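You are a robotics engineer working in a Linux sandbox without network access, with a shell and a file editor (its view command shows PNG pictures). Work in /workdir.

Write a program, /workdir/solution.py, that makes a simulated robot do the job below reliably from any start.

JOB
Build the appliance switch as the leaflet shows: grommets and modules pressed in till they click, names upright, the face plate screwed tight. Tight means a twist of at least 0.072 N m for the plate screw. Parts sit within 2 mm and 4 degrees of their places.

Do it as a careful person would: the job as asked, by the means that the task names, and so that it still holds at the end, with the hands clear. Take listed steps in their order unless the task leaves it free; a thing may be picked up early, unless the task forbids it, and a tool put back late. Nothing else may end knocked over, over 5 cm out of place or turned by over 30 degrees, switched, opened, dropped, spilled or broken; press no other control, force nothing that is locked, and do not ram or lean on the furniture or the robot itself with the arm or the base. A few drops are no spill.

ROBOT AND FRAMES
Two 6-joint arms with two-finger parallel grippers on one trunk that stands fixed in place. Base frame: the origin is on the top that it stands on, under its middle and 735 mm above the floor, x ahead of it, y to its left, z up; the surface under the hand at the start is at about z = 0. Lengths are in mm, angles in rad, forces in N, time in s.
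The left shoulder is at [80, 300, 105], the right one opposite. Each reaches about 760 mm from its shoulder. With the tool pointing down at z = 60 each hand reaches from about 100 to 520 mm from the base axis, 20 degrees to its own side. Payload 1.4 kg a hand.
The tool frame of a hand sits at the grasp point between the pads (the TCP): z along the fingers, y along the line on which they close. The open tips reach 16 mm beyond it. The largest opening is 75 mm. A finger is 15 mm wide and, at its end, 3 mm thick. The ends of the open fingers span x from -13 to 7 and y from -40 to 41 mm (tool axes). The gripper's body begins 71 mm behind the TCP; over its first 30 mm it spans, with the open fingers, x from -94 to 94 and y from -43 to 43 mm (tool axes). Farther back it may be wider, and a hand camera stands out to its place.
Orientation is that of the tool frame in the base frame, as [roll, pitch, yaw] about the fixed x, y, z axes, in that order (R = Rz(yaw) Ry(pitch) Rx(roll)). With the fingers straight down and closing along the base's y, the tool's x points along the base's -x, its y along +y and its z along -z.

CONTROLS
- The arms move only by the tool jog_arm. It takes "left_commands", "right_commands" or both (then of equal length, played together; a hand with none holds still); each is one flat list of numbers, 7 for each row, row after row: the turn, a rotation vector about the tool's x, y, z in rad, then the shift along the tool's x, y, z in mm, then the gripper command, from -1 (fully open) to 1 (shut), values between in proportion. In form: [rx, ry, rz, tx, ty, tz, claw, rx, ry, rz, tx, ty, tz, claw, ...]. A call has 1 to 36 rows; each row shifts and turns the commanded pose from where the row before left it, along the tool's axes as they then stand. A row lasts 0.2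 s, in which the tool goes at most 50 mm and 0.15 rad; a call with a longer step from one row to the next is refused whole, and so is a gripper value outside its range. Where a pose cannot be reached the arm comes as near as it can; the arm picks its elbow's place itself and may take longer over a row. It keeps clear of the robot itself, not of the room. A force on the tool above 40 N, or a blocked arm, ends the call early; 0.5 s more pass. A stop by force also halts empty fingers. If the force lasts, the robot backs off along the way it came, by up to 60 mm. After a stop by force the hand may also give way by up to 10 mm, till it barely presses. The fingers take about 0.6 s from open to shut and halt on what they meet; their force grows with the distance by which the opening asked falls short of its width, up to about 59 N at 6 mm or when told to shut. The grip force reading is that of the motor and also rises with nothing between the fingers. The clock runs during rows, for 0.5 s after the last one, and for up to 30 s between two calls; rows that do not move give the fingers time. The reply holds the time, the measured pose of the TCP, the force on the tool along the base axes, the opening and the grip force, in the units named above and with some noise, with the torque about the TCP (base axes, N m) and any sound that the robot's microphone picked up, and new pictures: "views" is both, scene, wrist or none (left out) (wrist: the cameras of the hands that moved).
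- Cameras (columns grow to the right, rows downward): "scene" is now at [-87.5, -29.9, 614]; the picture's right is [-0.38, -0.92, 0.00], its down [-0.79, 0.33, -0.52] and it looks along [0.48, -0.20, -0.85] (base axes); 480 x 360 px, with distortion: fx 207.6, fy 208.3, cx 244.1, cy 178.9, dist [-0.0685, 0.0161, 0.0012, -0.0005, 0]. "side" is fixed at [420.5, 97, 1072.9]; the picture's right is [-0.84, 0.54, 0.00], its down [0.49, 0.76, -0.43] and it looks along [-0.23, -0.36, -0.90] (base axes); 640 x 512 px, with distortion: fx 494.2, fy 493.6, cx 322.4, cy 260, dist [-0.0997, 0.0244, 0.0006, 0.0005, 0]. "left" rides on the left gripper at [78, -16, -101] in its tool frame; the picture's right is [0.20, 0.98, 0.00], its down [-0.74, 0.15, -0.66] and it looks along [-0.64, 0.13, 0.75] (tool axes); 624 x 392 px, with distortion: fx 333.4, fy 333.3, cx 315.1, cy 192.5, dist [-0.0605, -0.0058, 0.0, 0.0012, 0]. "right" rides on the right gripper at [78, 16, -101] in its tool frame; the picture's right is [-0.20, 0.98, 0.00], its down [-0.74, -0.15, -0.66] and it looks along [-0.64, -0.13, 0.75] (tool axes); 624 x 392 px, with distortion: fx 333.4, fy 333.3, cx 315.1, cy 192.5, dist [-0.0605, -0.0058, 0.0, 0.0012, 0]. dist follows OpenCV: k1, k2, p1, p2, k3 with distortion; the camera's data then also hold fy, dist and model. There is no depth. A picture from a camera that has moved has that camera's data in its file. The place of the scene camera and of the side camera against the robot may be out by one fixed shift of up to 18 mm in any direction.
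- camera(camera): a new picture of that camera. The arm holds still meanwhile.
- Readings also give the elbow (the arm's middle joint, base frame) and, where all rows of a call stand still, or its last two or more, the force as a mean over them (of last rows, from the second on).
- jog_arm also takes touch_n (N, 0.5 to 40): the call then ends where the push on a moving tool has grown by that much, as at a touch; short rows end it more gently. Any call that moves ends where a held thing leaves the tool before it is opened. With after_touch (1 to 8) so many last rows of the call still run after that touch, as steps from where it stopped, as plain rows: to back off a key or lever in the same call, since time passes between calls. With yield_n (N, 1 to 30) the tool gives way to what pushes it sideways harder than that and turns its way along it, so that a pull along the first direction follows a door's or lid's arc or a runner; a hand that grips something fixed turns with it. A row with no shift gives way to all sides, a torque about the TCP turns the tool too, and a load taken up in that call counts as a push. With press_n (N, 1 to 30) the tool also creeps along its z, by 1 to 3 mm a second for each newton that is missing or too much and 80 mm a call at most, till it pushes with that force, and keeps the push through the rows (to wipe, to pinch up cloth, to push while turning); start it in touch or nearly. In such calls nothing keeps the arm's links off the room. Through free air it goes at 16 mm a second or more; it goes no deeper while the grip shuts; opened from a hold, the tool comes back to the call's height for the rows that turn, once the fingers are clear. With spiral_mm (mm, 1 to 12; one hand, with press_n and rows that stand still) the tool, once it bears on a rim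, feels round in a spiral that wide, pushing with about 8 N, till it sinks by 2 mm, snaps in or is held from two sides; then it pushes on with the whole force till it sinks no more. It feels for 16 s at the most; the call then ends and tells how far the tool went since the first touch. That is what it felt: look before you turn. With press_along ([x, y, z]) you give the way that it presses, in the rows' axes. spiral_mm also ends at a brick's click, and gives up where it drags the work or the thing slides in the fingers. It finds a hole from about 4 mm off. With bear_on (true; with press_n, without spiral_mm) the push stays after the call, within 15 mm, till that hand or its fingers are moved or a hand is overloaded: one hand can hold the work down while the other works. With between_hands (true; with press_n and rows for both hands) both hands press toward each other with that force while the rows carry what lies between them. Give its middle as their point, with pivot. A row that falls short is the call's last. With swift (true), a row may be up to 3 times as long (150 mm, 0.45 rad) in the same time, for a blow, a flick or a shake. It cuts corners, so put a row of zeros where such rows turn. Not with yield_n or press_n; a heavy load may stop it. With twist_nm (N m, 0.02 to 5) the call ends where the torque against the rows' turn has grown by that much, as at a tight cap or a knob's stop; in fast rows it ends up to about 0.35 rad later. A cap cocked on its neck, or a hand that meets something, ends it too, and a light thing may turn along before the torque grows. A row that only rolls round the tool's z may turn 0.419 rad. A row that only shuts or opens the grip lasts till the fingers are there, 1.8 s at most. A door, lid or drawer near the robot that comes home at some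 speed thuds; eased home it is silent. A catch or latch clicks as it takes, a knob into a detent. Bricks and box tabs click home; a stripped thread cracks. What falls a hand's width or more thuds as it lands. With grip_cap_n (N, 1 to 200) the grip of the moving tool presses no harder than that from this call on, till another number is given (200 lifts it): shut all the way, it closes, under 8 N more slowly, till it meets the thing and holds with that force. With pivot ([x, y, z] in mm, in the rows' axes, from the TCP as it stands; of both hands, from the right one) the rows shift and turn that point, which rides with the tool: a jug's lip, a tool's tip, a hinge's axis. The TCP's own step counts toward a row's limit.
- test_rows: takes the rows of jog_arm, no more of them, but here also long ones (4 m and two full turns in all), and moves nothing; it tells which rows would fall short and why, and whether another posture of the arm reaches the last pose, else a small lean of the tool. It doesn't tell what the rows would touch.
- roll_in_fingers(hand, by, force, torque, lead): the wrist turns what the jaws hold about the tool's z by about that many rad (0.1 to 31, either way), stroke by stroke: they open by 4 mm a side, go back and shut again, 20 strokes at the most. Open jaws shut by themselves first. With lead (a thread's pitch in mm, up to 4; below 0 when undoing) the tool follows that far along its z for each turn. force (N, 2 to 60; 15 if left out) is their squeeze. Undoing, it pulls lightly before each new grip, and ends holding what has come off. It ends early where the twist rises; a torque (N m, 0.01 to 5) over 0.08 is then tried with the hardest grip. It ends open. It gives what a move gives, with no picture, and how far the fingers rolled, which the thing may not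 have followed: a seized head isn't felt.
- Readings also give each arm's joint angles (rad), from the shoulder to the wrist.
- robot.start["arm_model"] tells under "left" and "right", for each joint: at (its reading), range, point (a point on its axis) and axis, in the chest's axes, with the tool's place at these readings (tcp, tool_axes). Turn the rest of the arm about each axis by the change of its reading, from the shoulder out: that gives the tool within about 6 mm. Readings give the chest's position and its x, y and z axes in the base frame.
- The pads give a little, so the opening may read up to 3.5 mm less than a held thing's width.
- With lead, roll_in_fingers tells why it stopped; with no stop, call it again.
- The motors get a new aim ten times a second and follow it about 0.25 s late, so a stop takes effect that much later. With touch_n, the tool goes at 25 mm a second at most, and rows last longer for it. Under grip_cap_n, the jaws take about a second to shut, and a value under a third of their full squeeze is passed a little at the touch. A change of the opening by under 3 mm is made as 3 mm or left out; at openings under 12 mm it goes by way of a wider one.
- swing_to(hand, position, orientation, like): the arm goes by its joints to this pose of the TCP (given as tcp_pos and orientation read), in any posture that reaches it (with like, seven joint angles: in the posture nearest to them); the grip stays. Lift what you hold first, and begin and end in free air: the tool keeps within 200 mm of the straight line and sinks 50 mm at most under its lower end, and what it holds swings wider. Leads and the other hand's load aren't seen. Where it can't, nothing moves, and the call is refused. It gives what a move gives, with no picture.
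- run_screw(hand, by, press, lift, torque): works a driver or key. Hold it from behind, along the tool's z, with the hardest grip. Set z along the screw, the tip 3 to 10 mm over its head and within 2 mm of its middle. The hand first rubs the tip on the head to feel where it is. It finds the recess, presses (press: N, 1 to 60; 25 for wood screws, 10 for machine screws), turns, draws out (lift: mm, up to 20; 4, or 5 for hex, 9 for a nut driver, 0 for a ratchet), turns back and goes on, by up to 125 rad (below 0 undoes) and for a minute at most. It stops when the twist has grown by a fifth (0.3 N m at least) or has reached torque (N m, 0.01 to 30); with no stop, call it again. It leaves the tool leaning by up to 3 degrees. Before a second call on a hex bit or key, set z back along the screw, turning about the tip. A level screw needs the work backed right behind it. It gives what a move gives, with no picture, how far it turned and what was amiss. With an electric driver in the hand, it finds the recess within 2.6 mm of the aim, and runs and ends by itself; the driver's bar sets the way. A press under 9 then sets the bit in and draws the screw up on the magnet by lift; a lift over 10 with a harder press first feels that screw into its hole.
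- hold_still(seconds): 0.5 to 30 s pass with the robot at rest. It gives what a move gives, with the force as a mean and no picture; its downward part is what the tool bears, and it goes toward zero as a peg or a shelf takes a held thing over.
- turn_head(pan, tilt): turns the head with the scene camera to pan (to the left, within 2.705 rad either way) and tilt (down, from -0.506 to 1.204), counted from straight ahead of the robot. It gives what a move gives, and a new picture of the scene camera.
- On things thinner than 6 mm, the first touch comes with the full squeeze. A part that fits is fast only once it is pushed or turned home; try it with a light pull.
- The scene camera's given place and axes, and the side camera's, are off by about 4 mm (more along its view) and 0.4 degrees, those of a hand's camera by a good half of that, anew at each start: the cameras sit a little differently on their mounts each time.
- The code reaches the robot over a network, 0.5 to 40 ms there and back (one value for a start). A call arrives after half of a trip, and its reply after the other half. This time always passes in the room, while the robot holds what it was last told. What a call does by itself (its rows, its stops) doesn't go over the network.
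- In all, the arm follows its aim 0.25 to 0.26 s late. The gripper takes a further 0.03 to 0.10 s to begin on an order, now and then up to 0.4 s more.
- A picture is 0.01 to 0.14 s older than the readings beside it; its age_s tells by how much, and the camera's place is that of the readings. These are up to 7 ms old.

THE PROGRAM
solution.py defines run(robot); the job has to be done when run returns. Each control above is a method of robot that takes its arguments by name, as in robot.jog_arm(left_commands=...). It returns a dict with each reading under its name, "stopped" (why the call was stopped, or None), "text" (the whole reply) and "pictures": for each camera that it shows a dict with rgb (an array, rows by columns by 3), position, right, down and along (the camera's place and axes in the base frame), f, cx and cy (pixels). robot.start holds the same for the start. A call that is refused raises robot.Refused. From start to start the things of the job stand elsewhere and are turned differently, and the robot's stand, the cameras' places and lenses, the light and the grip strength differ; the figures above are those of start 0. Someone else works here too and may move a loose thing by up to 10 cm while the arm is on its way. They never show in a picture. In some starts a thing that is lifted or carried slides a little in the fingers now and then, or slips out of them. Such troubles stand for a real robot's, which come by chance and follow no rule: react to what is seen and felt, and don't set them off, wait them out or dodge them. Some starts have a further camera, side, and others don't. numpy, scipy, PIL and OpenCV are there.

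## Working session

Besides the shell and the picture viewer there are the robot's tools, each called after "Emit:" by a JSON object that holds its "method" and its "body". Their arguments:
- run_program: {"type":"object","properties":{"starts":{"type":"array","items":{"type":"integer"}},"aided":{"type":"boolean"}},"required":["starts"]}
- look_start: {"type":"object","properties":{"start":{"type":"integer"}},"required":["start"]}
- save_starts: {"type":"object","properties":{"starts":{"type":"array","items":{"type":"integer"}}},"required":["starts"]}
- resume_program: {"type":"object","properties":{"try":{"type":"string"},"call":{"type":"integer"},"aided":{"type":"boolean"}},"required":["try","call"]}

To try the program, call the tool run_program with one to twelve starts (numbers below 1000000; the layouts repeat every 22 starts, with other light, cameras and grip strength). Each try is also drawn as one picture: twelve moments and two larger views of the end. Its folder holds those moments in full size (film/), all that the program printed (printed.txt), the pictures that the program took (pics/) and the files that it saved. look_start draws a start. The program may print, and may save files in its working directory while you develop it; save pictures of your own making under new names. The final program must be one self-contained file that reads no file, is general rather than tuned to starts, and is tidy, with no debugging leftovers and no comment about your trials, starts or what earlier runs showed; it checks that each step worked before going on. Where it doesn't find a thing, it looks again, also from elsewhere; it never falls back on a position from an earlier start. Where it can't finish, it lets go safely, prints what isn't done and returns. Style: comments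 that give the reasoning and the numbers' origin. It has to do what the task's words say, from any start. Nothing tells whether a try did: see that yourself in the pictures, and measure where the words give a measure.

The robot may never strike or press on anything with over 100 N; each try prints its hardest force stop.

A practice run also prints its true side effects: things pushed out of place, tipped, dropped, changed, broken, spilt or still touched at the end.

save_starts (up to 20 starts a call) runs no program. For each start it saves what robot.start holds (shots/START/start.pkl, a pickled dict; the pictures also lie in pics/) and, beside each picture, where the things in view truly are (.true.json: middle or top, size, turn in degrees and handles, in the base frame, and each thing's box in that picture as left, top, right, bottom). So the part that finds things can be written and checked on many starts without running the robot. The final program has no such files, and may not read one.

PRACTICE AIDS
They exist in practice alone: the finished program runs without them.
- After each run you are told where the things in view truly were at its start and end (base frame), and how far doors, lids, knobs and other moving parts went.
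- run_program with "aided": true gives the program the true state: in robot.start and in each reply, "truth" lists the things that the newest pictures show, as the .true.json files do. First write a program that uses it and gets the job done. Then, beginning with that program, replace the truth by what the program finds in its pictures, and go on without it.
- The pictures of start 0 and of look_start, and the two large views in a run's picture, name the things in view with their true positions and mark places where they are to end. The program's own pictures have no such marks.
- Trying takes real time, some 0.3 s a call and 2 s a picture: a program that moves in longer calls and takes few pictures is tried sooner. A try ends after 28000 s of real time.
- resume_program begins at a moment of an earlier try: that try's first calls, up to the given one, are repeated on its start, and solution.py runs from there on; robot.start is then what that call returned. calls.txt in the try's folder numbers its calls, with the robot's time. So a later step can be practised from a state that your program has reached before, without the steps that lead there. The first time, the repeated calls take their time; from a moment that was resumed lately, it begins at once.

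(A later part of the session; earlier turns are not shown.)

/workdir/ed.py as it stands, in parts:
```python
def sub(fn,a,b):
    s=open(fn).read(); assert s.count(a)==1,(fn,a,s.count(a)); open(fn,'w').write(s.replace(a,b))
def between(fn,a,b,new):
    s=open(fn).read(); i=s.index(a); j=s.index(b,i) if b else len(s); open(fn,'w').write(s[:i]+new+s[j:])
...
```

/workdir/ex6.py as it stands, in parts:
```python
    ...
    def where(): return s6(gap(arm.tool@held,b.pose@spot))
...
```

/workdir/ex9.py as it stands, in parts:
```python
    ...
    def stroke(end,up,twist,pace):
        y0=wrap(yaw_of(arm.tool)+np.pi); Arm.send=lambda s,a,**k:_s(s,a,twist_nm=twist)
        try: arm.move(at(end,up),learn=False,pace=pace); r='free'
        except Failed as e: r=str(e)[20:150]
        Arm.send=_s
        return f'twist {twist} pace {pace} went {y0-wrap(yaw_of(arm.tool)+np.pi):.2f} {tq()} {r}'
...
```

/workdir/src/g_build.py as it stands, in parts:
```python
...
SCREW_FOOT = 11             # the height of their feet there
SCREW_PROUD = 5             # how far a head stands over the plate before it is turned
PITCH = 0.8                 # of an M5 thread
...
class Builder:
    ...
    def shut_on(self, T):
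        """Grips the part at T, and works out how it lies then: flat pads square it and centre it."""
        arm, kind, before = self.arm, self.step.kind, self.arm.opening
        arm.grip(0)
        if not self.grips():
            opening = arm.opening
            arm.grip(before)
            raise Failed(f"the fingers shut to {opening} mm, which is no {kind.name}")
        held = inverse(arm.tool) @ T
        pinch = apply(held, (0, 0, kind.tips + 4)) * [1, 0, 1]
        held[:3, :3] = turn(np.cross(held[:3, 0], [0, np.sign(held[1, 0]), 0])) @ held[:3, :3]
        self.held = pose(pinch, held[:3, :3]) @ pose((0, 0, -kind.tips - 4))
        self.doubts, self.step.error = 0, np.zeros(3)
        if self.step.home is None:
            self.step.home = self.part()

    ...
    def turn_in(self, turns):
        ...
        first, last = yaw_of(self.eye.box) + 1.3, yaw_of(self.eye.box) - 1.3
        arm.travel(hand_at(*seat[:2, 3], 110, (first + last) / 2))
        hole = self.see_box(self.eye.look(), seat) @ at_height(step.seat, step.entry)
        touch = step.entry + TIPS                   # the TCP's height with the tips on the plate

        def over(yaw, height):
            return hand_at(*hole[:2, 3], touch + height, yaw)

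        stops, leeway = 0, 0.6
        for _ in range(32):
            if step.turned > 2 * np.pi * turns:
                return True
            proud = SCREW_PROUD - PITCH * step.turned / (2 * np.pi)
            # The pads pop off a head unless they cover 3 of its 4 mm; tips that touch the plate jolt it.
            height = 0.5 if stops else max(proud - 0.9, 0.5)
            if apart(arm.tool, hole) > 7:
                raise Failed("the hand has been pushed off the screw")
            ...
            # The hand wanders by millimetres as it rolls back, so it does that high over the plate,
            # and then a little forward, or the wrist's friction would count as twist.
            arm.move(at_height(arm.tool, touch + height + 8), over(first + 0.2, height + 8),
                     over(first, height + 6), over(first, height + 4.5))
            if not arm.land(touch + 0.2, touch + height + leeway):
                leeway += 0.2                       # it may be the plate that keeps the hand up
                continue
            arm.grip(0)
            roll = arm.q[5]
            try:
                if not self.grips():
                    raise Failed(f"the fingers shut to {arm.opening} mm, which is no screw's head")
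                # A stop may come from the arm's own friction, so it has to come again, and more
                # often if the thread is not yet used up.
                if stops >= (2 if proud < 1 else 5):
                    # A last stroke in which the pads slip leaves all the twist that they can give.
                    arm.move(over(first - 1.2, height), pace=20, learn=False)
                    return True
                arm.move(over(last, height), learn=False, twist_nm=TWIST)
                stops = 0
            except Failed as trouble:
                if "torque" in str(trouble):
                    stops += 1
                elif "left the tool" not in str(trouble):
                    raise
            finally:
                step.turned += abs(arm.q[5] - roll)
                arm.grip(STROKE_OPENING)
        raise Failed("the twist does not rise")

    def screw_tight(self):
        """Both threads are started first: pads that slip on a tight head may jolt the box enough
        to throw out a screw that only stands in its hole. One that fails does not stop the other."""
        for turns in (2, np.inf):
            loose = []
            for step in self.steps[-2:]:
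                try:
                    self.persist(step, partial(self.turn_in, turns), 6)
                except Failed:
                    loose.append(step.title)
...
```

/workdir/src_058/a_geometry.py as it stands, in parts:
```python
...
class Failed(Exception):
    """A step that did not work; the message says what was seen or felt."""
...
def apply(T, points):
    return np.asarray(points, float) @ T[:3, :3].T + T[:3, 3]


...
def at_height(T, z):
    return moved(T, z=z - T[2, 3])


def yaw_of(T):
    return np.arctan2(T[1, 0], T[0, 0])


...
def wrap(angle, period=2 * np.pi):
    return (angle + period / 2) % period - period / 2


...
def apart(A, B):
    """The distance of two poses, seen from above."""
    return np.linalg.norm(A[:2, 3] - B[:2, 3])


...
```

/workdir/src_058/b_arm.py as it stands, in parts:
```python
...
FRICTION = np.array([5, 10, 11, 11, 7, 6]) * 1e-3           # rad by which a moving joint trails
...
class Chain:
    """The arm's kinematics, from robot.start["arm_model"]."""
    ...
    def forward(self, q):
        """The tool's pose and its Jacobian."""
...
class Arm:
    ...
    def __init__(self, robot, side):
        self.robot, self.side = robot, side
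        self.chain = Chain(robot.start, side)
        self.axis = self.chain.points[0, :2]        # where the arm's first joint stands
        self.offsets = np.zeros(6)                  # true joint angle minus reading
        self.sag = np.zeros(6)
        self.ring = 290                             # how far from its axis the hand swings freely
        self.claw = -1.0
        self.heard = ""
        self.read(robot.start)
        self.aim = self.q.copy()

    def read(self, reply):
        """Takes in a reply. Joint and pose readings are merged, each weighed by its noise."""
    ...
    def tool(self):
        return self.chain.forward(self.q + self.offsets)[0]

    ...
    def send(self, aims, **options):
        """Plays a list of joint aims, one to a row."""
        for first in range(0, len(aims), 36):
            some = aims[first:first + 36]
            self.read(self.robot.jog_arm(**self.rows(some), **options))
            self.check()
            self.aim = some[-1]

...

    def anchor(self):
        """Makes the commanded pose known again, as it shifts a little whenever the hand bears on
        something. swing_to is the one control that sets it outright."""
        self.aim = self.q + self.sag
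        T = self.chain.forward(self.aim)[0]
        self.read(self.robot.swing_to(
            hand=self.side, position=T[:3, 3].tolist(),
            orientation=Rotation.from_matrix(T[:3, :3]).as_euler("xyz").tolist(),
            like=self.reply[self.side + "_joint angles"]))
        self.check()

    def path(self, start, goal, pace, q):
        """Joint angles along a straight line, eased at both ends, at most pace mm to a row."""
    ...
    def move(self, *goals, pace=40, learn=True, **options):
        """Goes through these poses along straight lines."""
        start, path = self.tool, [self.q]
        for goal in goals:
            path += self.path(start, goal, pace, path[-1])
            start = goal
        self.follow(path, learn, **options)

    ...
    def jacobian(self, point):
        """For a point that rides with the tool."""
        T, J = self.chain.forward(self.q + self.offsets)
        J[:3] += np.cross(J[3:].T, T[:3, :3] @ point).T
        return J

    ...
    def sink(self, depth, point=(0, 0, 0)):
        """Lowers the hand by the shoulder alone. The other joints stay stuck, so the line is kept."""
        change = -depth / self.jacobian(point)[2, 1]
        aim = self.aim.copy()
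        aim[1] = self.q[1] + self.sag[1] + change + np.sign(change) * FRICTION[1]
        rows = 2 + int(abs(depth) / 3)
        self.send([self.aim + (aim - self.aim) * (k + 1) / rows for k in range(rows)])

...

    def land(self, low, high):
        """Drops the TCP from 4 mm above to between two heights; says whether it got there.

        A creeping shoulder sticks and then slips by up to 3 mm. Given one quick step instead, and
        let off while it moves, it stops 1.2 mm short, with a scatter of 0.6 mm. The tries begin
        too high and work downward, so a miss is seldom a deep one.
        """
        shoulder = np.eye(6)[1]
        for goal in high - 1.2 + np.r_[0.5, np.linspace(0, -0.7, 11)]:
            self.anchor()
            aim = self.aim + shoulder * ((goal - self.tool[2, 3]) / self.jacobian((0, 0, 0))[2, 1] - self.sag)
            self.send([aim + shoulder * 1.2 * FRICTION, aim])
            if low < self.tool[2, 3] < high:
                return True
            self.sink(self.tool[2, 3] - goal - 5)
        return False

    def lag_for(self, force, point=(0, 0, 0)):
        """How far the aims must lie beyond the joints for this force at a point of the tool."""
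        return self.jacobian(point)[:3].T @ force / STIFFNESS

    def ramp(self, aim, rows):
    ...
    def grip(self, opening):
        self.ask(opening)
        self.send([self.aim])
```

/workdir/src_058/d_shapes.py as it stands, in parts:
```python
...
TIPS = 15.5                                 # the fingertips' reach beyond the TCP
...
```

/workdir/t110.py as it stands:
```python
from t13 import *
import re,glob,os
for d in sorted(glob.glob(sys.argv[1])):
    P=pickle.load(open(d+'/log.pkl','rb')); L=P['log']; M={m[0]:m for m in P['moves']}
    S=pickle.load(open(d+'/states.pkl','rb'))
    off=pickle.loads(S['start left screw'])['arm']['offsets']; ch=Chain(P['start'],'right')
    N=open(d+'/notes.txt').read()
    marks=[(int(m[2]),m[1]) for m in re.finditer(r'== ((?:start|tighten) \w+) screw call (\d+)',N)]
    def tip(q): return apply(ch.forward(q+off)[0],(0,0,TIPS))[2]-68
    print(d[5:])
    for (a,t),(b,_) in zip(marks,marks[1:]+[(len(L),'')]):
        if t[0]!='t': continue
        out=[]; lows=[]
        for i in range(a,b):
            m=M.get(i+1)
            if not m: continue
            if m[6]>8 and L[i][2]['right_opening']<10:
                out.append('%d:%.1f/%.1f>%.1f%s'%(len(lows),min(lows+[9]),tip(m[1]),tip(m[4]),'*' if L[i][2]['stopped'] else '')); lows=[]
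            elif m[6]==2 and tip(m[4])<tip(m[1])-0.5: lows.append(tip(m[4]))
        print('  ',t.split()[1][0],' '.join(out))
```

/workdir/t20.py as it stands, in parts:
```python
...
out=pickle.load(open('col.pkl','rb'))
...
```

```bash
cd /workdir && cat t13.py | head -20; python3 - <<'E'
import pickle,numpy as np
P=pickle.load(open('runs/058_start136/log.pkl','rb')); L=P['log']
for i in range(964,970):
    n,k,r=L[i]
    t=r.get('truth') or []; t=t['things'] if isinstance(t,dict) else t
    print(i+1,n,k,{a:b for a,b in r.items() if a.startswith('right') and 'joint' not in a and 'elbow' not in a or a in('stopped','time','heard')})
    print('    ',[(x['name'],x['centre'],x['yaw'],x.get('tilt')) for x in t if 'screw' in x['name'] or 'plate' in x['name']])
E
python3 t110.py 'runs/058*'
```

```text
from lib import *
import sys
def truth_at(r,n):
    c=r.views[n]['call']; t=r.log[c-1][2].get('truth') or []
    return t['things'] if isinstance(t,dict) else t
NM={'oven':'oven','hob':'hob','hood':'hood','boiling':'tap','fridge':'fridge','freezer':'freezer','dishwasher':'dishes','wine':'wine'}
if __name__=='__main__':
  out=[]
  for d in sorted(glob.glob('runs/024_start*'))+sorted(glob.glob('runs/023_start*')):
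    r=Run(d)
    for n in range(8,min(len(r.views),125)):
        tt=[x for x in truth_at(r,n) if 'switch module' in x['name'] and x['foot_top_z'][0]<2]
        if not tt or (n>17 and n%2): continue
        v=r.view(n); sh=v.box@inverse(flat(355,-295))
        for x in tt:
            T=sh@flat(*x['centre'][:2],0,np.radians(x['yaw']+90))
            px=v.project(apply(T,(0,0,28)))
            if not v.is_free(px[None])[0]: continue
            if np.linalg.norm(v.camera[:3,3]-T[:3,3])>420: continue
            f=MODULES.fit(v,T)
965 jog_arm {} {'stopped': None, 'time': 1777.7, 'right_tcp_pos': [352.6, -230.2, 85.8], 'right_orientation': [-3.103, 0.005, -1.85], 'right_ft_force': [0.2, -0.6, -0.5], 'right_torque': [0.03, -0.03, 0.04], 'right_opening': 15.7, 'right_grip_force': 0.2}
     [('face plate', [354.0, -294.0, 64.0], -90.0, 0), ('plate screw', [354.0, -234.0, 63.0], 95.0, 0), ('plate screw', [354.0, -355.0, 65.0], 124.0, 0)]
966 jog_arm {} {'stopped': None, 'time': 1778.7, 'right_tcp_pos': [352.8, -230.1, 85.8], 'right_orientation': [-3.101, 0.005, -1.85], 'right_ft_force': [0.5, -0.4, 0.2], 'right_mean force': [0.12, -0.05, 0.02], 'right_torque': [0.03, 0.0, 0.03], 'right_opening': 7.6, 'right_grip_force': 55.5}
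     [('face plate', [354.0, -294.0, 64.0], -90.0, 0), ('plate screw', [354.0, -234.0, 63.0], 95.0, 0), ('plate screw', [354.0, -354.0, 65.0], 124.0, 0)]
967 jog_arm {'twist_nm': 0.08} {'stopped': None, 'time': 1790.6, 'right_tcp_pos': [355.4, -235.6, 85.8], 'right_orientation': [3.091, 0.032, 1.831], 'right_ft_force': [3.2, 0.4, 1.0], 'right_torque': [-0.03, -0.02, 0.04], 'right_opening': 7.8, 'right_grip_force': 55.2}
     [('face plate', [354.0, -294.0, 64.0], -90.0, 0), ('plate screw', [354.0, -234.0, 63.0], -54.0, 0), ('plate screw', [354.0, -354.0, 65.0], 124.0, 0)]
968 jog_arm {} {'stopped': 'stopped in row 1 (right hand): the force on the tool passed its limit at 105 N (the readings are from after the stop); the commanded pose is now the measured one', 'time': 1791.7, 'right_tcp_pos': [361.6, -242.3, 97.7], 'right_orientation': [3.052, 0.061, 1.815], 'right_ft_force': [-1.4, -1.6, 1.3], 'right_mean force': [3.55, -1.63, 9.18], 'right_torque': [0.04, -0.04, -0.03], 'right_opening': 15.7, 'right_grip_force': 0.1}
     [('face plate', [354.0, -297.0, 64.0], -90.0, 0), ('plate screw', [353.0, -236.0, 63.0], -54.0, 0), ('plate screw', [354.0, -357.0, 65.0], 124.0, 0)]
969 jog_arm {} {'stopped': None, 'time': 1792.9, 'right_tcp_pos': [359.1, -242.2, 106.7], 'right_orientation': [3.068, 0.058, 1.815], 'right_ft_force': [-3.4, -0.3, -2.5], 'right_torque': [-0.05, -0.08, -0.01], 'right_opening': 15.7, 'right_grip_force': 0.0}
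     [('face plate', [354.0, -297.0, 64.0], -90.0, 0), ('plate screw', [353.0, -236.0, 63.0], -54.0, 0), ('plate screw', [354.0, -357.0, 65.0], 124.0, 0)]
970 jog_arm {} {'stopped': None, 'time': 1793.8, 'right_tcp_pos': [359.0, -242.1, 106.8], 'right_orientation': [3.07, 0.058, 1.815], 'right_ft_force': [-1.5, -0.4, -1.2], 'right_torque': [0.01, -0.11, 0.0], 'right_opening': 15.7, 'right_grip_force': 0.1}
     [('face plate', [354.0, -297.0, 64.0], -90.0, 0), ('plate screw', [353.0, -236.0, 63.0], -54.0, 0), ('plate screw', [354.0, -357.0, 65.0], 124.0, 0)]
058_start118
   l 1:2.6/2.7>3.0 3:2.4/2.5>2.5 7:2.1/2.2>2.4 2:1.6/2.0>2.2 11:1.2/1.1>1.8 4:1.6/1.6>1.3 18:1.2/1.3>1.3 1:0.8/0.8>0.8 1:1.0/1.1>1.2* 3:1.3/1.3>1.4* 4:1.2/1.2>1.3
   r 1:1.7/2.0>2.1 2:1.9/2.0>2.3 3:1.4/1.4>1.5 2:0.8/0.8>1.1 4:1.3/1.0>1.3 1:1.5/1.6>1.7 1:1.1/1.3>1.4 2:0.6/0.5>0.8 1:0.7/0.6>1.1* 2:0.2/0.3>0.7* 2:0.6/0.4>0.8
058_start127
   l 1:2.1/2.0>2.1 1:2.4/2.5>2.8 2:2.2/2.4>2.4 1:1.6/1.5>2.2 1:1.7/1.7>1.7 5:1.0/0.9>1.5 1:0.4/0.3>1.1 1:0.4/0.6>0.8 2:0.1/0.2>0.4* 8:0.1/1.0>1.1* 7:0.0/0.8>0.7
   r 3:2.6/2.5>3.5 1:2.3/2.2>3.0 2:1.4/1.5>1.6 2:1.9/2.1>2.7 1:1.0/1.2>1.2 1:0.7/0.7>1.0 3:1.1/1.3>1.5 1:1.0/1.0>1.1 1:1.0/1.0>0.9* 5:-0.1/1.1>1.2* 2:1.1/0.9>1.2
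058_start129
   l 2:2.7/2.9>2.5 1:2.0/1.7>1.3 1:2.2/2.2>2.2 2:0.9/0.8>0.3 1:0.5/0.6>0.1 1:1.1/1.1>1.1 1:0.4/0.3>0.6 1:0.7/0.7>0.4 1:0.5/0.5>-0.1* 4:0.1/0.7>0.9* 4:0.1/0.6>0.6
   r 1:2.7/2.7>2.6 1:2.1/2.1>2.3 2:2.1/2.3>2.2 2:1.9/2.0>1.6 1:1.6/1.6>1.2 1:0.9/0.8>0.9 2:1.0/1.0>0.7 1:0.7/0.6>0.7 1:0.9/0.8>0.5* 1:0.5/0.5>0.7* 1:0.8/0.8>0.7
058_start130
   l 3:2.5/2.4>2.7 6:2.4/2.2>2.2 4:2.0/2.2>2.1 2:2.0/2.0>1.9 4:1.1/1.1>1.2 9:1.3/1.3>1.0 8:0.8/0.8>0.6 2:0.6/0.5>0.4 7:0.6/0.7>0.6* 7:0.7/0.7>0.3* 7:-0.6/1.2>0.9
   r 4:2.7/2.5>2.9 1:2.0/2.1>2.6 1:2.2/2.1>2.2 1:1.9/1.9>1.8 4:1.7/1.7>1.5 2:1.2/1.2>1.3 6:0.8/0.9>1.2 8:-0.2/0.6>0.6 1:0.9/0.8>0.7* 3:1.0/1.1>1.1* 2:0.3/0.3>0.4
058_start131
   l 1:2.7/2.7>3.1 3:1.6/1.5>1.3 2:1.1/1.0>0.8 1:1.2/1.2>1.3 2:1.7/1.8>1.8 2:0.5/0.6>0.2 6:0.1/0.3>0.4 1:0.6/0.5>0.8 5:0.7/0.7>0.7* 4:0.6/0.8>0.9* 4:1.0/1.0>1.3
   r 1:2.7/2.9>3.1 1:2.5/2.5>2.7 1:2.1/2.0>2.5 1:1.0/1.0>1.0 2:1.0/1.0>1.2 1:1.3/1.4>1.4 1:1.1/1.0>1.1 1:1.0/1.0>0.9 1:0.7/0.7>0.7* 1:0.9/0.9>1.0* 1:0.7/0.7>0.8
058_start133
   l 5:2.8/2.8>2.9 6:1.8/1.8>1.9 4:0.8/0.5>0.3 1:1.9/1.8>2.1 1:0.6/0.5>0.4 1:1.3/1.3>1.4 4:1.1/0.9>1.1 1:1.0/1.0>0.9 2:0.2/0.2>0.2* 9:1.0/1.0>1.1* 3:0.7/0.6>0.8
   r 3:1.9/1.8>1.8 1:1.9/1.9>1.9 1:2.0/2.2>2.4 1:1.4/1.5>2.0 2:1.3/1.2>1.6 3:1.3/1.4>1.6 6:0.2/0.4>0.9 2:1.1/1.2>1.0 2:0.7/0.9>1.0* 4:0.1/0.3>0.4* 1:0.8/0.8>0.9
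058_start134
   l 4:2.8/3.0>2.9 1:1.8/1.8>1.6 2:1.9/1.8>1.3 1:1.7/1.6>1.5 3:1.4/1.3>1.1 7:1.0/0.9>0.6 5:0.9/1.0>0.5 1:0.9/1.2>0.6 2:0.9/0.8>0.4* 1:1.1/1.0>1.0* 13:1.1/1.3>1.2
   r 4:2.6/2.6>2.6 1:2.2/2.3>2.3 1:1.9/2.0>2.1 3:1.8/1.6>1.8 3:0.8/0.8>0.3 1:0.9/1.0>1.1 2:0.9/1.3>1.0 3:0.6/0.6>0.5 2:0.6/0.6>0.5* 1:0.2/0.1>0.4* 2:0.8/0.8>0.8
058_start135
   l 4:2.4/2.3>1.9 7:2.4/2.4>2.1 2:2.0/1.9>1.3 1:2.0/1.8>1.3 3:1.6/1.6>1.2 3:0.4/0.6>0.5 2:0.4/0.4>0.3 2:1.0/1.0>1.0 1:0.6/0.6>0.5* 12:1.2/1.2>1.0* 6:0.5/0.3>1.2
   r 1:2.2/2.1>2.1 1:2.3/2.4>2.7 4:2.3/2.3>2.6 30:0.1/2.4>2.5 4:2.0/2.0>1.8 1:1.3/1.5>1.8 1:1.4/1.6>1.8 1:1.0/1.3>1.0 2:1.2/1.3>1.3* 4:1.2/1.2>1.2* 1:1.1/1.0>0.9
058_start136
   l 8:2.6/2.6>2.2 4:2.6/2.6>2.3 4:2.1/2.1>1.8 7:1.9/1.9>1.4 1:1.7/1.8>1.5 2:0.5/0.6>0.4 1:0.7/0.8>0.4 1:0.7/0.7>0.5 2:0.7/0.6>0.8* 3:0.9/0.9>0.9* 3:0.7/0.9>1.0
   r 2:2.8/2.7>2.2 2:1.9/1.7>1.7 4:2.1/2.1>2.2 1:1.7/1.9>2.0 3:-0.0/1.2>1.5 1:0.9/0.7>1.4 2:0.9/0.7>1.1 1:0.3/0.3>0.0 3:0.0/0.8>0.7* 4:0.8/0.8>0.8* 1:0.9/0.8>0.8
058_start137
   l 1:2.7/3.0>2.8 3:2.0/1.9>1.8 3:2.1/2.4>2.3 3:1.3/1.3>1.0 2:1.0/0.9>0.8 4:1.4/1.5>1.2 4:1.1/1.1>1.2 1:0.6/0.6>0.7 1:1.0/0.9>0.6* 7:0.5/0.7>0.7* 9:-0.3/1.2>1.3
   r 1:2.3/2.3>1.9 1:2.3/2.6>2.8 4:1.5/1.5>1.3 2:0.9/1.0>0.8 2:0.6/0.6>0.1 1:1.2/1.0>0.8 2:0.5/0.5>1.1 4:-0.3/0.8>0.7 1:0.9/1.0>0.9* 2:0.4/0.5>0.4* 4:-0.1/0.5>0.7
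058_start138
   l 1:2.5/2.3>2.6 3:2.5/2.7>2.2 2:1.9/1.9>1.5 2:1.0/1.0>0.6 2:1.5/1.7>1.6 4:0.7/0.6>0.5 1:0.3/0.4>0.2 1:1.1/1.0>0.7 4:1.0/0.9>0.3* 12:1.0/1.0>1.1* 2:1.0/1.1>1.1* 4:0.9/1.0>1.2
   r 1:2.5/2.6>2.6 1:2.6/2.4>2.5 2:2.1/1.9>2.2 1:1.5/1.6>2.0 13:1.3/1.5>1.3 1:1.1/1.0>1.1 2:1.2/1.1>1.0 2:0.5/0.5>0.6 1:0.9/0.8>0.5* 4:-0.1/0.7>1.0* 1:1.1/1.0>0.9
058_start139
   l 3:2.8/3.0>2.8 4:2.4/2.4>2.5 3:2.3/2.9>2.0 5:1.6/1.9>1.5 7:1.7/2.0>1.3 10:1.1/1.2>0.7 4:0.7/1.0>0.6 1:0.8/0.9>0.2 1:0.9/0.9>0.8* 6:0.3/0.3>0.5* 5:0.7/0.5>0.4
   r 2:2.4/2.4>2.7 5:2.4/2.4>2.6 9:1.7/1.7>2.1 1:1.9/1.8>1.8 2:1.6/1.6>1.5 2:1.6/1.4>1.1 1:0.4/0.4>0.1 2:1.2/1.2>0.9 1:0.8/0.8>0.3* 1:1.2/1.2>1.3* 4:0.6/0.8>0.8
```

```bash
cd /workdir && cat > t111.py <<'E'
from t13 import *
import re,glob,os
for d in sorted(sum((glob.glob(g) for g in sys.argv[1:]),[])):
    if not os.path.exists(d+'/log.pkl'): continue
    P=pickle.load(open(d+'/log.pkl','rb')); L=P['log']; M={m[0]:m for m in P['moves']}
    S=pickle.load(open(d+'/states.pkl','rb'))
    if 'start left screw' not in S: continue
    off=pickle.loads(S['start left screw'])['arm']['offsets']; ch=Chain(P['start'],'right')
    N=open(d+'/notes.txt').read()
    marks=[(int(m[2]),m[1]) for m in re.finditer(r'== ((?:start|tighten) \w+) screw call (\d+)',N)]
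    tot={'left':0,'right':0}; out={'left':[],'right':[]}
    for (a,t),(b,_) in zip(marks,marks[1:]+[(len(L),'')]):
        s=t.split()[1]
        for i in range(a,b):
            m=M.get(i+1)
            if not m or 'twist_nm' not in L[i][1]: continue
            dy=abs(wrap(yaw_of(ch.forward(m[4]+off)[0])-yaw_of(ch.forward(m[1]+off)[0])))
            tot[s]+=dy
            if L[i][2]['stopped']: out[s].append('%.2f(%.2f)'%(tot[s]*0.8/2/np.pi,dy))
    print(d[5:],out)
E
python3 t111.py 'runs/058*' 'runs/053*'
```

```text
053_start108 {'left': ['4.84(1.70)', '4.84(0.02)'], 'right': ['4.95(0.01)', '4.97(0.19)']}
053_start110 {'left': ['3.56(2.04)', '4.96(0.65)', '4.99(0.24)'], 'right': ['4.91(2.33)', '4.93(0.15)']}
053_start117 {'left': ['4.88(2.04)', '4.95(0.59)'], 'right': ['4.89(2.18)', '4.90(0.05)']}
053_start118 {'left': ['4.96(0.13)', '4.98(0.15)'], 'right': ['4.85(1.88)', '4.88(0.24)']}
053_start127 {'left': ['5.06(0.90)', '5.91(1.49)', '6.02(0.87)'], 'right': ['4.90(2.21)', '4.92(0.19)']}
053_start128 {'left': ['5.06(0.91)', '5.07(0.05)'], 'right': ['4.84(1.72)', '4.86(0.17)']}
053_start132 {'left': ['4.85(1.80)', '4.85(0.01)'], 'right': ['4.81(1.57)', '4.82(0.08)']}
053_start134 {'left': ['4.24(2.19)', '4.92(0.19)', '4.93(0.08)'], 'right': ['4.83(1.73)', '5.02(1.46)']}
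053_start135 {'left': ['4.94(2.51)', '4.95(0.14)'], 'right': ['4.91(2.37)', '4.94(0.19)']}
053_start136 {'left': ['4.85(1.80)', '4.87(0.20)'], 'right': ['4.85(1.84)', '4.86(0.07)']}
053_start138 {'left': ['0.62(2.25)', '4.83(2.03)', '4.94(0.86)'], 'right': ['4.91(2.35)', '4.93(0.13)']}
053_start96 {'left': ['4.92(2.38)', '4.97(0.40)'], 'right': ['4.89(2.12)', '4.90(0.07)']}
058_start118 {'left': ['4.91(2.18)', '4.92(0.09)'], 'right': ['4.86(1.79)', '4.89(0.24)']}
058_start127 {'left': ['4.92(2.26)', '4.93(0.14)'], 'right': ['4.89(2.14)', '4.90(0.08)']}
058_start129 {'left': ['4.91(2.19)', '4.91(0.02)'], 'right': ['4.76(1.16)', '4.77(0.05)']}
058_start130 {'left': ['4.78(1.17)', '4.78(0.01)'], 'right': ['4.78(1.19)', '4.78(0.03)']}
058_start131 {'left': ['4.85(1.71)', '4.86(0.12)'], 'right': ['4.85(1.74)', '4.86(0.11)']}
058_start133 {'left': ['4.91(2.19)', '4.92(0.07)'], 'right': ['4.84(1.71)', '4.86(0.10)']}
058_start134 {'left': ['4.91(2.18)', '4.91(0.04)'], 'right': ['4.85(1.75)', '4.86(0.08)']}
058_start135 {'left': ['4.91(2.20)', '4.92(0.02)'], 'right': ['4.85(1.74)', '4.86(0.08)']}
058_start136 {'left': ['4.82(1.53)', '4.83(0.05)'], 'right': ['4.84(1.68)', '4.85(0.05)']}
058_start137 {'left': ['4.90(2.08)', '4.91(0.10)'], 'right': ['4.90(2.19)', '4.91(0.03)']}
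058_start138 {'left': ['4.90(2.12)', '4.92(0.14)', '4.94(0.14)'], 'right': ['4.84(1.75)', '4.86(0.12)']}
058_start139 {'left': ['4.86(1.74)', '4.86(0.06)'], 'right': ['4.90(2.11)', '4.92(0.16)']}
```

```bash
cd /workdir && cat > t112.py <<'E'
from t13 import *
import re,glob,os
R=[]
for d in sorted(sum((glob.glob(g) for g in sys.argv[1:]),[])):
    if not os.path.exists(d+'/log.pkl') or not os.path.exists(d+'/states.pkl'): continue
    P=pickle.load(open(d+'/log.pkl','rb')); L=P['log']; M={m[0]:m for m in P['moves']}
    S=pickle.load(open(d+'/states.pkl','rb'))
    key=[k for k in S if k.startswith(('start ','tighten'))]
    if not key: continue
    off=pickle.loads(S[key[0]])['arm']['offsets']; ch=Chain(P['start'],'right')
    N=open(d+'/notes.txt').read()
    marks=[(int(m[1]),m[2]) for m in re.finditer(r'\[(\d+) v-?\d+ \d+s\] == ((?:start|tighten) \w+) screw',N)]
    def tip(q): return apply(ch.forward(q+off)[0],(0,0,TIPS))[2]-68
    tot={'left':0,'right':0}
    for (a,t),(b,_) in zip(marks,marks[1:]+[(len(L),'')]):
        s=t.split()[1]
        for i in range(a,b-1):
            m=M.get(i+1)
            if not m or 'twist_nm' not in L[i][1]: continue
            dy=abs(wrap(yaw_of(ch.forward(m[4]+off)[0])-yaw_of(ch.forward(m[1]+off)[0])))
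            proud=max(4.85-tot[s]*0.8/2/np.pi,0); tot[s]+=dy
            st=str(L[i][2]['stopped'] or ''); nx=str(L[i+1][2].get('stopped') or '')
            pop='left the tool' in st or L[i][2]['right_opening']<5.5
            R.append((d[5:],i+1,s,proud,tip(m[1]),tip(m[4]),dy,pop,'force' in st,'force' in nx,L[i-1][2].get('right_opening'),L[i][2]['right_opening']))
print(len(R))
for name,sel in(('loose',lambda r:r[3]>0.35),('tight',lambda r:r[3]<=0.35)):
    print(name)
    for lo in np.arange(-3,3,0.25):
        rr=[r for r in R if sel(r) and lo<=r[4]-r[3]<lo+0.25]
        if rr: print('  over underside %.2f n %d pops %d force %d force-open %d  opening %.1f min %.1f'%(lo,len(rr),sum(r[7] for r in rr),sum(r[8] for r in rr),sum(r[9] for r in rr),np.mean([r[10] for r in rr]),min(r[11] for r in rr)))
for r in R:
    if r[7] or r[8] or r[9]: print(r[:3],np.round(r[3:7],2),r[7:])
E
python3 t112.py 'runs/058*' 'runs/053*' 'runs/046*' 'runs/044*' 'runs/045*' 'runs/039*' 'runs/04[0-3]*' 'runs/036*'
```

```text
2119
loose
  over underside -3.00 n 2 pops 0 force 0 force-open 0  opening 7.7 min 7.7
  over underside -2.75 n 2 pops 0 force 0 force-open 0  opening 7.8 min 7.7
  over underside -2.50 n 5 pops 0 force 0 force-open 0  opening 7.7 min 7.6
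  over underside -2.25 n 6 pops 0 force 0 force-open 0  opening 7.8 min 7.7
  over underside -2.00 n 5 pops 0 force 0 force-open 0  opening 7.7 min 7.7
  over underside -1.75 n 21 pops 0 force 0 force-open 0  opening 7.7 min 7.7
  over underside -1.50 n 22 pops 0 force 0 force-open 0  opening 7.7 min 7.6
  over underside -1.25 n 67 pops 0 force 0 force-open 0  opening 7.8 min 7.3
  over underside -1.00 n 126 pops 0 force 0 force-open 0  opening 7.7 min 7.2
  over underside -0.75 n 166 pops 0 force 1 force-open 1  opening 7.7 min 7.0
  over underside -0.50 n 227 pops 0 force 0 force-open 0  opening 7.6 min 7.0
  over underside -0.25 n 272 pops 0 force 0 force-open 0  opening 7.5 min 7.0
  over underside 0.00 n 219 pops 0 force 0 force-open 0  opening 7.4 min 7.0
  over underside 0.25 n 136 pops 0 force 0 force-open 0  opening 7.4 min 7.0
  over underside 0.50 n 118 pops 0 force 0 force-open 0  opening 7.4 min 7.0
  over underside 0.75 n 55 pops 0 force 0 force-open 0  opening 7.3 min 7.0
  over underside 1.00 n 37 pops 0 force 0 force-open 0  opening 7.3 min 7.1
  over underside 1.25 n 15 pops 0 force 0 force-open 0  opening 7.3 min 7.2
  over underside 1.50 n 5 pops 0 force 0 force-open 0  opening 7.5 min 7.6
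  over underside 1.75 n 8 pops 0 force 0 force-open 0  opening 7.4 min 7.3
  over underside 2.00 n 2 pops 0 force 0 force-open 0  opening 7.5 min 7.4
  over underside 2.25 n 2 pops 1 force 0 force-open 0  opening 7.7 min 0.0
  over underside 2.50 n 1 pops 1 force 0 force-open 0  opening 7.4 min 0.0
tight
  over underside -1.25 n 1 pops 0 force 0 force-open 0  opening 7.7 min 7.7
  over underside -1.00 n 13 pops 0 force 0 force-open 0  opening 7.7 min 7.2
  over underside -0.75 n 5 pops 0 force 0 force-open 0  opening 7.7 min 7.2
  over underside -0.50 n 35 pops 0 force 0 force-open 0  opening 7.6 min 7.1
  over underside -0.25 n 48 pops 0 force 0 force-open 0  opening 7.4 min 7.2
  over underside 0.00 n 68 pops 0 force 0 force-open 0  opening 7.4 min 7.1
  over underside 0.25 n 94 pops 0 force 0 force-open 0  opening 7.4 min 7.1
  over underside 0.50 n 70 pops 0 force 0 force-open 0  opening 7.4 min 7.1
  over underside 0.75 n 63 pops 0 force 0 force-open 0  opening 7.4 min 7.1
  over underside 1.00 n 67 pops 1 force 0 force-open 0  opening 7.4 min 0.0
  over underside 1.25 n 37 pops 0 force 0 force-open 0  opening 7.4 min 7.2
  over underside 1.50 n 29 pops 2 force 0 force-open 0  opening 7.3 min 0.0
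  over underside 1.75 n 25 pops 7 force 0 force-open 0  opening 7.4 min 0.0
  over underside 2.00 n 22 pops 10 force 2 force-open 0  opening 7.4 min 0.0
  over underside 2.25 n 12 pops 8 force 0 force-open 0  opening 7.4 min 0.0
  over underside 2.50 n 1 pops 1 force 0 force-open 0  opening 7.5 min 0.0
('039_start101', 962, 'left') [0.   3.04 5.83 0.05] (True, False, False, 7.3, 0.0)
('045_start108', 866, 'right') [2.54 4.84 5.85 0.48] (True, False, False, 7.7, 0.0)
('045_start108', 1423, 'right') [0.   2.3  3.6  0.14] (True, False, False, 7.3, 0.0)
('045_start108', 1437, 'right') [0.   2.27 5.58 0.11] (True, False, False, 7.3, 0.0)
('045_start108', 1495, 'right') [0.   1.95 5.2  0.11] (True, False, False, 7.3, 0.0)
('045_start108', 1531, 'right') [0.   2.19 6.79 0.09] (True, False, False, 7.3, 0.0)
('045_start110', 726, 'left') [2.21 4.93 8.04 0.03] (True, False, False, 7.4, 0.0)
('045_start110', 1181, 'right') [0.   2.   6.03 0.04] (True, False, False, 7.4, 0.0)
('045_start110', 1263, 'right') [0.   1.95 4.17 0.81] (True, False, False, 7.4, 0.0)
('045_start110', 1302, 'right') [0.   1.78 5.19 0.04] (True, False, False, 7.4, 0.0)
('045_start110', 1381, 'right') [0.   2.01 6.01 0.01] (True, True, False, 7.4, 0.0)
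('045_start110', 1447, 'right') [0.   2.29 6.81 0.03] (True, False, False, 7.4, 0.0)
('045_start111', 1405, 'right') [0.   1.18 2.93 0.32] (True, False, False, 7.2, 0.0)
('045_start111', 1460, 'right') [0.   2.15 4.9  0.04] (True, False, False, 7.2, 0.0)
('045_start111', 1500, 'right') [0.   1.65 3.72 0.18] (True, False, False, 7.2, 0.0)
('045_start111', 1662, 'right') [0.   1.81 3.78 0.06] (True, False, False, 7.2, 0.0)
('045_start111', 1703, 'right') [0.   1.81 3.61 0.06] (True, False, False, 7.2, 0.0)
('045_start114', 1083, 'right') [0.   3.3  6.04 0.03] (True, False, False, 7.6, 0.0)
('045_start114', 1116, 'right') [0.   2.09 5.88 0.06] (True, True, False, 7.6, 0.0)
('045_start115', 1092, 'right') [0.   2.01 6.12 0.18] (True, False, False, 7.4, 0.0)
('045_start115', 1464, 'right') [0.   2.05 3.44 0.07] (True, False, False, 7.4, 0.0)
('045_start115', 1571, 'right') [0.   2.42 3.65 0.07] (True, False, False, 7.6, 0.0)
('045_start117', 1375, 'right') [0.   2.46 5.08 0.03] (True, False, False, 7.4, 0.0)
('045_start117', 1418, 'right') [0.   2.4  6.32 0.08] (True, False, False, 7.4, 0.0)
('045_start117', 1631, 'right') [0.   2.09 4.   0.27] (True, False, False, 7.4, 0.0)
('045_start120', 1233, 'right') [0.   1.85 6.08 0.08] (True, False, False, 7.5, 0.0)
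('045_start120', 1435, 'right') [0.   2.13 6.35 0.03] (True, False, False, 7.5, 0.0)
('045_start120', 1445, 'right') [0.   1.98 3.43 0.12] (True, False, False, 7.5, 0.0)
('045_start120', 1481, 'right') [0.   1.7  4.29 0.06] (True, False, False, 7.2, 0.0)
('045_start120', 1535, 'right') [0.   2.38 5.56 0.03] (True, False, False, 7.2, 0.0)
('045_start121', 1356, 'right') [0.   2.18 6.02 0.14] (True, False, False, 7.3, 0.0)
('045_start121', 1606, 'right') [0.   2.56 4.86 0.02] (True, False, False, 7.5, 0.0)
('045_start122', 914, 'right') [0.23 2.72 4.28 0.05] (True, False, False, 7.6, 0.0)
('053_start134', 776, 'left') [0.89 0.25 0.96 2.19] (False, True, False, 7.7, 7.3)
('058_start136', 967, 'left') [1.21 0.57 0.44 2.6 ] (False, False, True, 7.6, 7.8)
```

```bash
cd /workdir && cat > t113.py <<'E'
from t13 import *
import re,glob,os
ALL=[]
for d in sorted(sum((glob.glob(g) for g in sys.argv[1:]),[])):
    P=pickle.load(open(d+'/log.pkl','rb')); L=P['log']; M={m[0]:m for m in P['moves']}
    S=pickle.load(open(d+'/states.pkl','rb'))
    off=pickle.loads(S['start left screw'])['arm']['offsets']; ch=Chain(P['start'],'right')
    N=open(d+'/notes.txt').read()
    marks=[(int(m[1]),m[2]) for m in re.finditer(r'\[(\d+) v-?\d+ \d+s\] == ((?:start|tighten) \w+) screw',N)]
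    def tip(q): return apply(ch.forward(q+off)[0],(0,0,TIPS))-[0,0,68]
    for side in('left','right'):
        R=[]
        for (a,t),(b,_) in zip(marks,marks[1:]+[(len(L),'')]):
            if side not in t: continue
            k=0
            for i in range(a,b-1):
                m=M.get(i+1)
                if m and m[6]>8: k=0
                if m and m[6]==2 and L[i-1][0]=='swing_to' and tip(m[4])[2]<9 and m[3][1]-m[2][1]>0.003:
                    q=m[1].copy(); q[1]=m[3][1]
                    R.append((k,tip(m[1])[2],tip(q)[2],tip(m[4])[2],m[5][1]*1e3,*(tip(m[4])-tip(m[1]))[:2],*((m[4]-m[1])*1e3)[[0,2,3,4]])); k+=1
        R=np.array(R); e=R[:,3]-R[:,2]; ALL.append(np.c_[R,e-e.mean(),np.full(len(R),e.mean())])
        print(d[5:],side,len(R),'short %.2f sd %.2f'%(e.mean(),e.std()),'first %.2f later %.2f'%(e[R[:,0]==0].mean(),e[R[:,0]>0].mean()),'drop %.1f'%(R[:,1]-R[:,2]).mean(),'sag %.1f'%R[:,4].mean(),'max tries',R[:,0].max()+1,'dq',R[:,7:].mean(0).round(2))
A=np.vstack(ALL); drop=A[:,1]-A[:,2]; e=A[:,3]-A[:,2]
for lo in np.arange(2,8,0.5):
    s=(drop>=lo)&(drop<lo+.5)
    if s.sum(): print(lo,s.sum(),'short %.2f sd %.2f  own sd %.2f'%(e[s].mean(),e[s].std(),A[s,-2].std()),np.percentile(e[s],[0,5,25,50,75,95,100]).round(1))
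print(np.histogram(A[:,-2],np.arange(-3,3.1,0.25)))
E
python3 t113.py 'runs/058*'
```

```text
058_start118 left 79 short 1.59 sd 0.63 first 1.40 later 1.65 drop 3.9 sag -0.6 max tries 12.0 dq [0.63 0.48 0.92 0.4 ]
058_start118 right 41 short 1.27 sd 0.68 first 1.28 later 1.26 drop 5.2 sag -2.1 max tries 5.0 dq [0.62 0.99 0.76 0.8 ]
058_start127 left 43 short 0.96 sd 0.79 first 0.65 later 1.17 drop 5.1 sag -1.2 max tries 8.0 dq [ 0.48  1.   -0.56  0.51]
058_start127 right 34 short 1.06 sd 0.64 first 1.12 later 0.99 drop 5.5 sag -2.3 max tries 5.0 dq [0.47 0.5  0.06 0.47]
058_start129 left 26 short 0.76 sd 0.71 first 0.55 later 1.17 drop 5.6 sag -2.6 max tries 4.0 dq [ 1.2   0.69 -0.79  0.22]
058_start129 right 22 short 0.92 sd 0.56 first 0.87 later 1.10 drop 5.5 sag -3.0 max tries 2.0 dq [ 0.28  0.22 -0.38  0.08]
058_start130 left 92 short 1.55 sd 0.51 first 1.70 later 1.51 drop 3.9 sag -0.0 max tries 10.0 dq [0.51 0.16 0.42 0.69]
058_start130 right 59 short 1.42 sd 0.54 first 1.37 later 1.45 drop 4.3 sag -1.2 max tries 11.0 dq [0.34 0.11 0.55 0.06]
058_start131 left 49 short 1.13 sd 0.67 first 1.00 later 1.20 drop 4.9 sag -1.8 max tries 8.0 dq [ 0.71  0.47 -0.28  0.28]
058_start131 right 30 short 0.93 sd 0.60 first 0.63 later 1.33 drop 5.4 sag -2.6 max tries 7.0 dq [-0.47  0.8  -0.93  0.08]
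058_start133 left 47 short 1.33 sd 0.75 first 0.84 later 1.60 drop 4.7 sag -2.1 max tries 9.0 dq [0.28 0.13 0.67 0.29]
058_start133 right 40 short 0.95 sd 0.57 first 0.99 later 0.93 drop 4.8 sag -2.4 max tries 6.0 dq [0.51 0.02 0.59 0.38]
058_start134 left 58 short 1.66 sd 1.12 first 1.31 later 1.82 drop 5.0 sag -1.0 max tries 12.0 dq [ 0.02  0.3   2.03 -0.33]
058_start134 right 47 short 1.74 sd 1.53 first 0.98 later 2.22 drop 5.3 sag -2.1 max tries 12.0 dq [-0.03  0.18  2.05 -0.33]
058_start135 left 96 short 2.09 sd 1.25 first 1.32 later 2.30 drop 4.6 sag -1.1 max tries 12.0 dq [ 0.57 -0.26  1.38  0.04]
058_start135 right 75 short 1.79 sd 1.07 first 1.07 later 2.05 drop 4.8 sag -1.3 max tries 12.0 dq [0.39 0.26 1.49 0.27]
058_start136 left 50 short 1.26 sd 0.60 first 0.93 later 1.43 drop 4.6 sag -1.6 max tries 8.0 dq [-0.12  1.04 -0.53 -0.13]
058_start136 right 39 short 0.95 sd 0.66 first 0.90 later 1.00 drop 4.9 sag -1.8 max tries 6.0 dq [ 0.2   0.93 -0.79 -0.11]
058_start137 left 55 short 1.14 sd 0.60 first 1.19 later 1.12 drop 4.4 sag -1.8 max tries 9.0 dq [0.67 0.18 0.15 0.24]
058_start137 right 37 short 0.90 sd 0.60 first 0.91 later 0.89 drop 5.0 sag -2.0 max tries 4.0 dq [0.72 0.01 0.13 0.33]
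058_start138 left 73 short 1.59 sd 0.98 first 0.96 later 1.85 drop 4.7 sag -1.3 max tries 12.0 dq [ 0.67 -0.11  1.32  0.44]
058_start138 right 49 short 1.17 sd 0.83 first 0.65 later 1.51 drop 5.1 sag -2.5 max tries 12.0 dq [-0.03 -0.17  1.65  0.07]
058_start139 left 80 short 1.72 sd 0.60 first 1.76 later 1.71 drop 3.9 sag 0.3 max tries 12.0 dq [ 0.8  -0.54  1.57  0.41]
058_start139 right 57 short 1.56 sd 0.81 first 1.29 later 1.68 drop 4.3 sag -0.9 max tries 12.0 dq [ 0.64 -0.57  1.86  0.11]
2.0 42 short 1.22 sd 0.67  own sd 0.56 [-0.2  0.   0.7  1.3  1.8  2.1  2.3]
2.5 90 short 1.48 sd 0.57  own sd 0.55 [-0.2  0.5  1.1  1.5  1.9  2.3  2.8]
3.0 138 short 1.50 sd 0.57  own sd 0.54 [-0.3  0.6  1.1  1.5  1.9  2.4  2.7]
3.5 155 short 1.60 sd 0.65  own sd 0.58 [-0.3  0.5  1.2  1.6  2.1  2.6  3.4]
4.0 153 short 1.57 sd 0.80  own sd 0.74 [-0.4  0.2  1.1  1.6  2.   2.8  4. ]
4.5 157 short 1.55 sd 0.93  own sd 0.87 [-0.5  0.2  1.   1.5  2.   3.3  4.6]
5.0 177 short 1.52 sd 1.22  own sd 1.12 [-0.5  0.   0.7  1.3  1.9  4.5  4.9]
5.5 145 short 1.17 sd 1.05  own sd 0.98 [-0.6 -0.2  0.5  1.   1.6  2.7  5.3]
6.0 120 short 1.15 sd 1.00  own sd 0.86 [-0.6  0.1  0.7  1.   1.3  2.2  5.7]
6.5 69 short 1.07 sd 0.65  own sd 0.69 [-0.3  0.1  0.5  1.1  1.6  2.1  2.5]
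7.0 22 short 1.37 sd 1.06  own sd 1.01 [0.2 0.5 0.8 1.2 1.4 2.5 5.6]
7.5 5 short 1.26 sd 0.77  own sd 0.76 [0.  0.2 0.9 1.3 1.8 2.2 2.3]
(array([  0,   0,   0,   1,   4,  26,  34,  57,  83, 114, 166, 174, 191, 161, 107,  66,  28,  11,  10,   4,   5,   8,   9,   9]), array([-3.  , -2.75, -2.5 , -2.25, -2.  , -1.75, -1.5 , -1.25, -1.  , -0.75, -0.5 , -0.25,  0.  ,  0.25,  0.5 ,  0.75,  1.  ,  1.25,  1.5 ,  1.75,  2.  ,  2.25,  2.5 ,  2.75,  3.  ]))
```

```bash
cd /workdir && cat ed.py && python3 - <<'E'
from ed import *
sub(B,'''        self.ring = 290 ''','''        self.short = 1.3                            # mm by which land() stops above its aim
        self.ring = 290 ''')
between(B,'    def anchor(self):','        T = self.chain.forward(self.aim)[0]','''    def anchor(self, q=None):
        """Makes the commanded pose known again, as it shifts a little whenever the hand bears on
        something. swing_to is the one control that sets it outright."""
        self.aim = (self.q if q is None else q) + self.sag
''')
between(B,'    def land(self, low, high):','    def lag_for(','''    def land(self, low, high):
        """Drops the TCP from 4 mm above to between two heights; says whether it got there.

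        A creeping shoulder sticks and then slips by up to 3 mm. Given one quick step instead, and
        let off while it moves, it stops a little short, with a scatter of 0.6 mm. How far short is
        learnt. The tries aim high, so a miss is seldom a deep one.
        """
        shoulder, rest, goal = np.arange(6) == 1, self.q, 0.75 * high + 0.25 * low
        for _ in range(10):
            self.anchor(np.where(shoulder, self.q, rest))   # the other joints are not to wander
            change = (goal - self.short - self.tool[2, 3]) / self.jacobian((0, 0, 0))[2, 1]
            aim = np.where(shoulder, self.q + change, self.aim)
            self.send([aim + shoulder * 1.2 * FRICTION, aim])
            miss = self.tool[2, 3] - goal
            self.short = np.clip(self.short + 0.25 * np.clip(miss, -1, 1), 0.5, 2.3)
            if low < self.tool[2, 3] < high:
                return True
            self.sink(miss - 4)
        return False

''')
sub(G,'SCREW_PROUD = 5             # how far a head stands over the plate before it is turned','SCREW_PROUD = 4.85          # how far a head stands over the plate before it is turned')
between(G,'        stops, leeway = 0, 0.6','            arm.grip(0)\n            roll','''        stops = 0
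        for _ in range(32):
            if step.turned > 2 * np.pi * turns:
                return True
            proud = max(SCREW_PROUD - PITCH * step.turned / (2 * np.pi), 0)
            # The pads pop off a head unless they cover 2.6 of its 4 mm. Tips that meet the plate
            # get a jolt, and a loose screw draws them down by a third of a millimetre in a stroke.
            low, high = 0.6 + min(proud, 1), 1.4 + min(proud, 3)
            height = (low + high) / 2
            if apart(arm.tool, hole) > 7:
                raise Failed("the hand has been pushed off the screw")
            arm.anchor()
            # The hand wanders by millimetres as it rolls back, so it does that high over the plate,
            # and then a little forward, or the wrist's friction would count as twist.
            arm.move(at_height(arm.tool, touch + height + 8), over(first + 0.2, height + 8),
                     over(first, height + 6), over(first, height + 4.5))
            if not arm.land(touch + low, touch + high):
                touch += 0.2                        # it may be the plate that keeps the hand up
                continue
''')
sub(G,'            roll = arm.q[5]\n','            gripped = arm.tool\n')
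sub(G,'step.turned += abs(arm.q[5] - roll)','step.turned += max(wrap(yaw_of(gripped) - yaw_of(arm.tool)), 0)')
sub(G,'(2 if proud < 1 else 5)','(2 if proud < 0.3 else 5)')
E
sed -n '/def turn_in/,/def screw_tight/p' src/g_build.py; sed -n '/def anchor/,/def path/p' src/b_arm.py; grep -n "short" src/*.py
```

```text
def sub(fn,a,b):
    s=open(fn).read(); assert s.count(a)==1,(fn,a,s.count(a)); open(fn,'w').write(s.replace(a,b))
def between(fn,a,b,new):
    s=open(fn).read(); i=s.index(a); j=s.index(b,i) if b else len(s); open(fn,'w').write(s[:i]+new+s[j:])
A,B,C,D,E,F,G=('/workdir/src/'+n+'.py' for n in('a_geometry','b_arm','c_vision','d_shapes','e_eye','f_table','g_build'))
    def turn_in(self, turns):
        """Turns a screw by its head, stroke by stroke, until it has made so many turns or is tight."""
        arm, step = self.arm, self.step
        arm.ask(STROKE_OPENING)
        seat = self.eye.box @ step.seat
        first, last = yaw_of(self.eye.box) + 1.3, yaw_of(self.eye.box) - 1.3
        arm.travel(hand_at(*seat[:2, 3], 110, (first + last) / 2))
        hole = self.see_box(self.eye.look(), seat) @ at_height(step.seat, step.entry)
        touch = step.entry + TIPS                   # the TCP's height with the tips on the plate

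        def over(yaw, height):
            return hand_at(*hole[:2, 3], touch + height, yaw)

        stops = 0
        for _ in range(32):
            if step.turned > 2 * np.pi * turns:
                return True
            proud = max(SCREW_PROUD - PITCH * step.turned / (2 * np.pi), 0)
            # The pads pop off a head unless they cover 2.6 of its 4 mm. Tips that meet the plate
            # get a jolt, and a loose screw draws them down by a third of a millimetre in a stroke.
            low, high = 0.6 + min(proud, 1), 1.4 + min(proud, 3)
            height = (low + high) / 2
            if apart(arm.tool, hole) > 7:
                raise Failed("the hand has been pushed off the screw")
            arm.anchor()
            # The hand wanders by millimetres as it rolls back, so it does that high over the plate,
            # and then a little forward, or the wrist's friction would count as twist.
            arm.move(at_height(arm.tool, touch + height + 8), over(first + 0.2, height + 8),
                     over(first, height + 6), over(first, height + 4.5))
            if not arm.land(touch + low, touch + high):
                touch += 0.2                        # it may be the plate that keeps the hand up
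                continue
            arm.grip(0)
            gripped = arm.tool
            try:
                if not self.grips():
                    raise Failed(f"the fingers shut to {arm.opening} mm, which is no screw's head")
                # A stop may come from the arm's own friction, so it has to come again, and more
                # often if the thread is not yet used up.
                if stops >= (2 if proud < 0.3 else 5):
                    # A last stroke in which the pads slip leaves all the twist that they can give.
                    arm.move(over(first - 1.2, height), pace=20, learn=False)
                    return True
                arm.move(over(last, height), learn=False, twist_nm=TWIST)
                stops = 0
            except Failed as trouble:
                if "torque" in str(trouble):
                    stops += 1
                elif "left the tool" not in str(trouble):
                    raise
            finally:
                step.turned += max(wrap(yaw_of(gripped) - yaw_of(arm.tool)), 0)
                arm.grip(STROKE_OPENING)
        raise Failed("the twist does not rise")

    def screw_tight(self):
    def anchor(self, q=None):
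        """Makes the commanded pose known again, as it shifts a little whenever the hand bears on
        something. swing_to is the one control that sets it outright."""
        self.aim = (self.q if q is None else q) + self.sag
        T = self.chain.forward(self.aim)[0]
        self.read(self.robot.swing_to(
            hand=self.side, position=T[:3, 3].tolist(),
            orientation=Rotation.from_matrix(T[:3, :3]).as_euler("xyz").tolist(),
            like=self.reply[self.side + "_joint angles"]))
        self.check()

    def path(self, start, goal, pace, q):
src/b_arm.py:57:    A joint comes to rest short of its aim by sag + friction in the way it last went. The sag is
src/b_arm.py:68:        self.short = 1.3                            # mm by which land() stops above its aim
src/b_arm.py:220:        return "fall short" not in self.robot.test_rows(**self.rows(aims))["text"]
src/b_arm.py:304:        let off while it moves, it stops a little short, with a scatter of 0.6 mm. How far short is
src/b_arm.py:310:            change = (goal - self.short - self.tool[2, 3]) / self.jacobian((0, 0, 0))[2, 1]
src/b_arm.py:314:            self.short = np.clip(self.short + 0.25 * np.clip(miss, -1, 1), 0.5, 2.3)
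```

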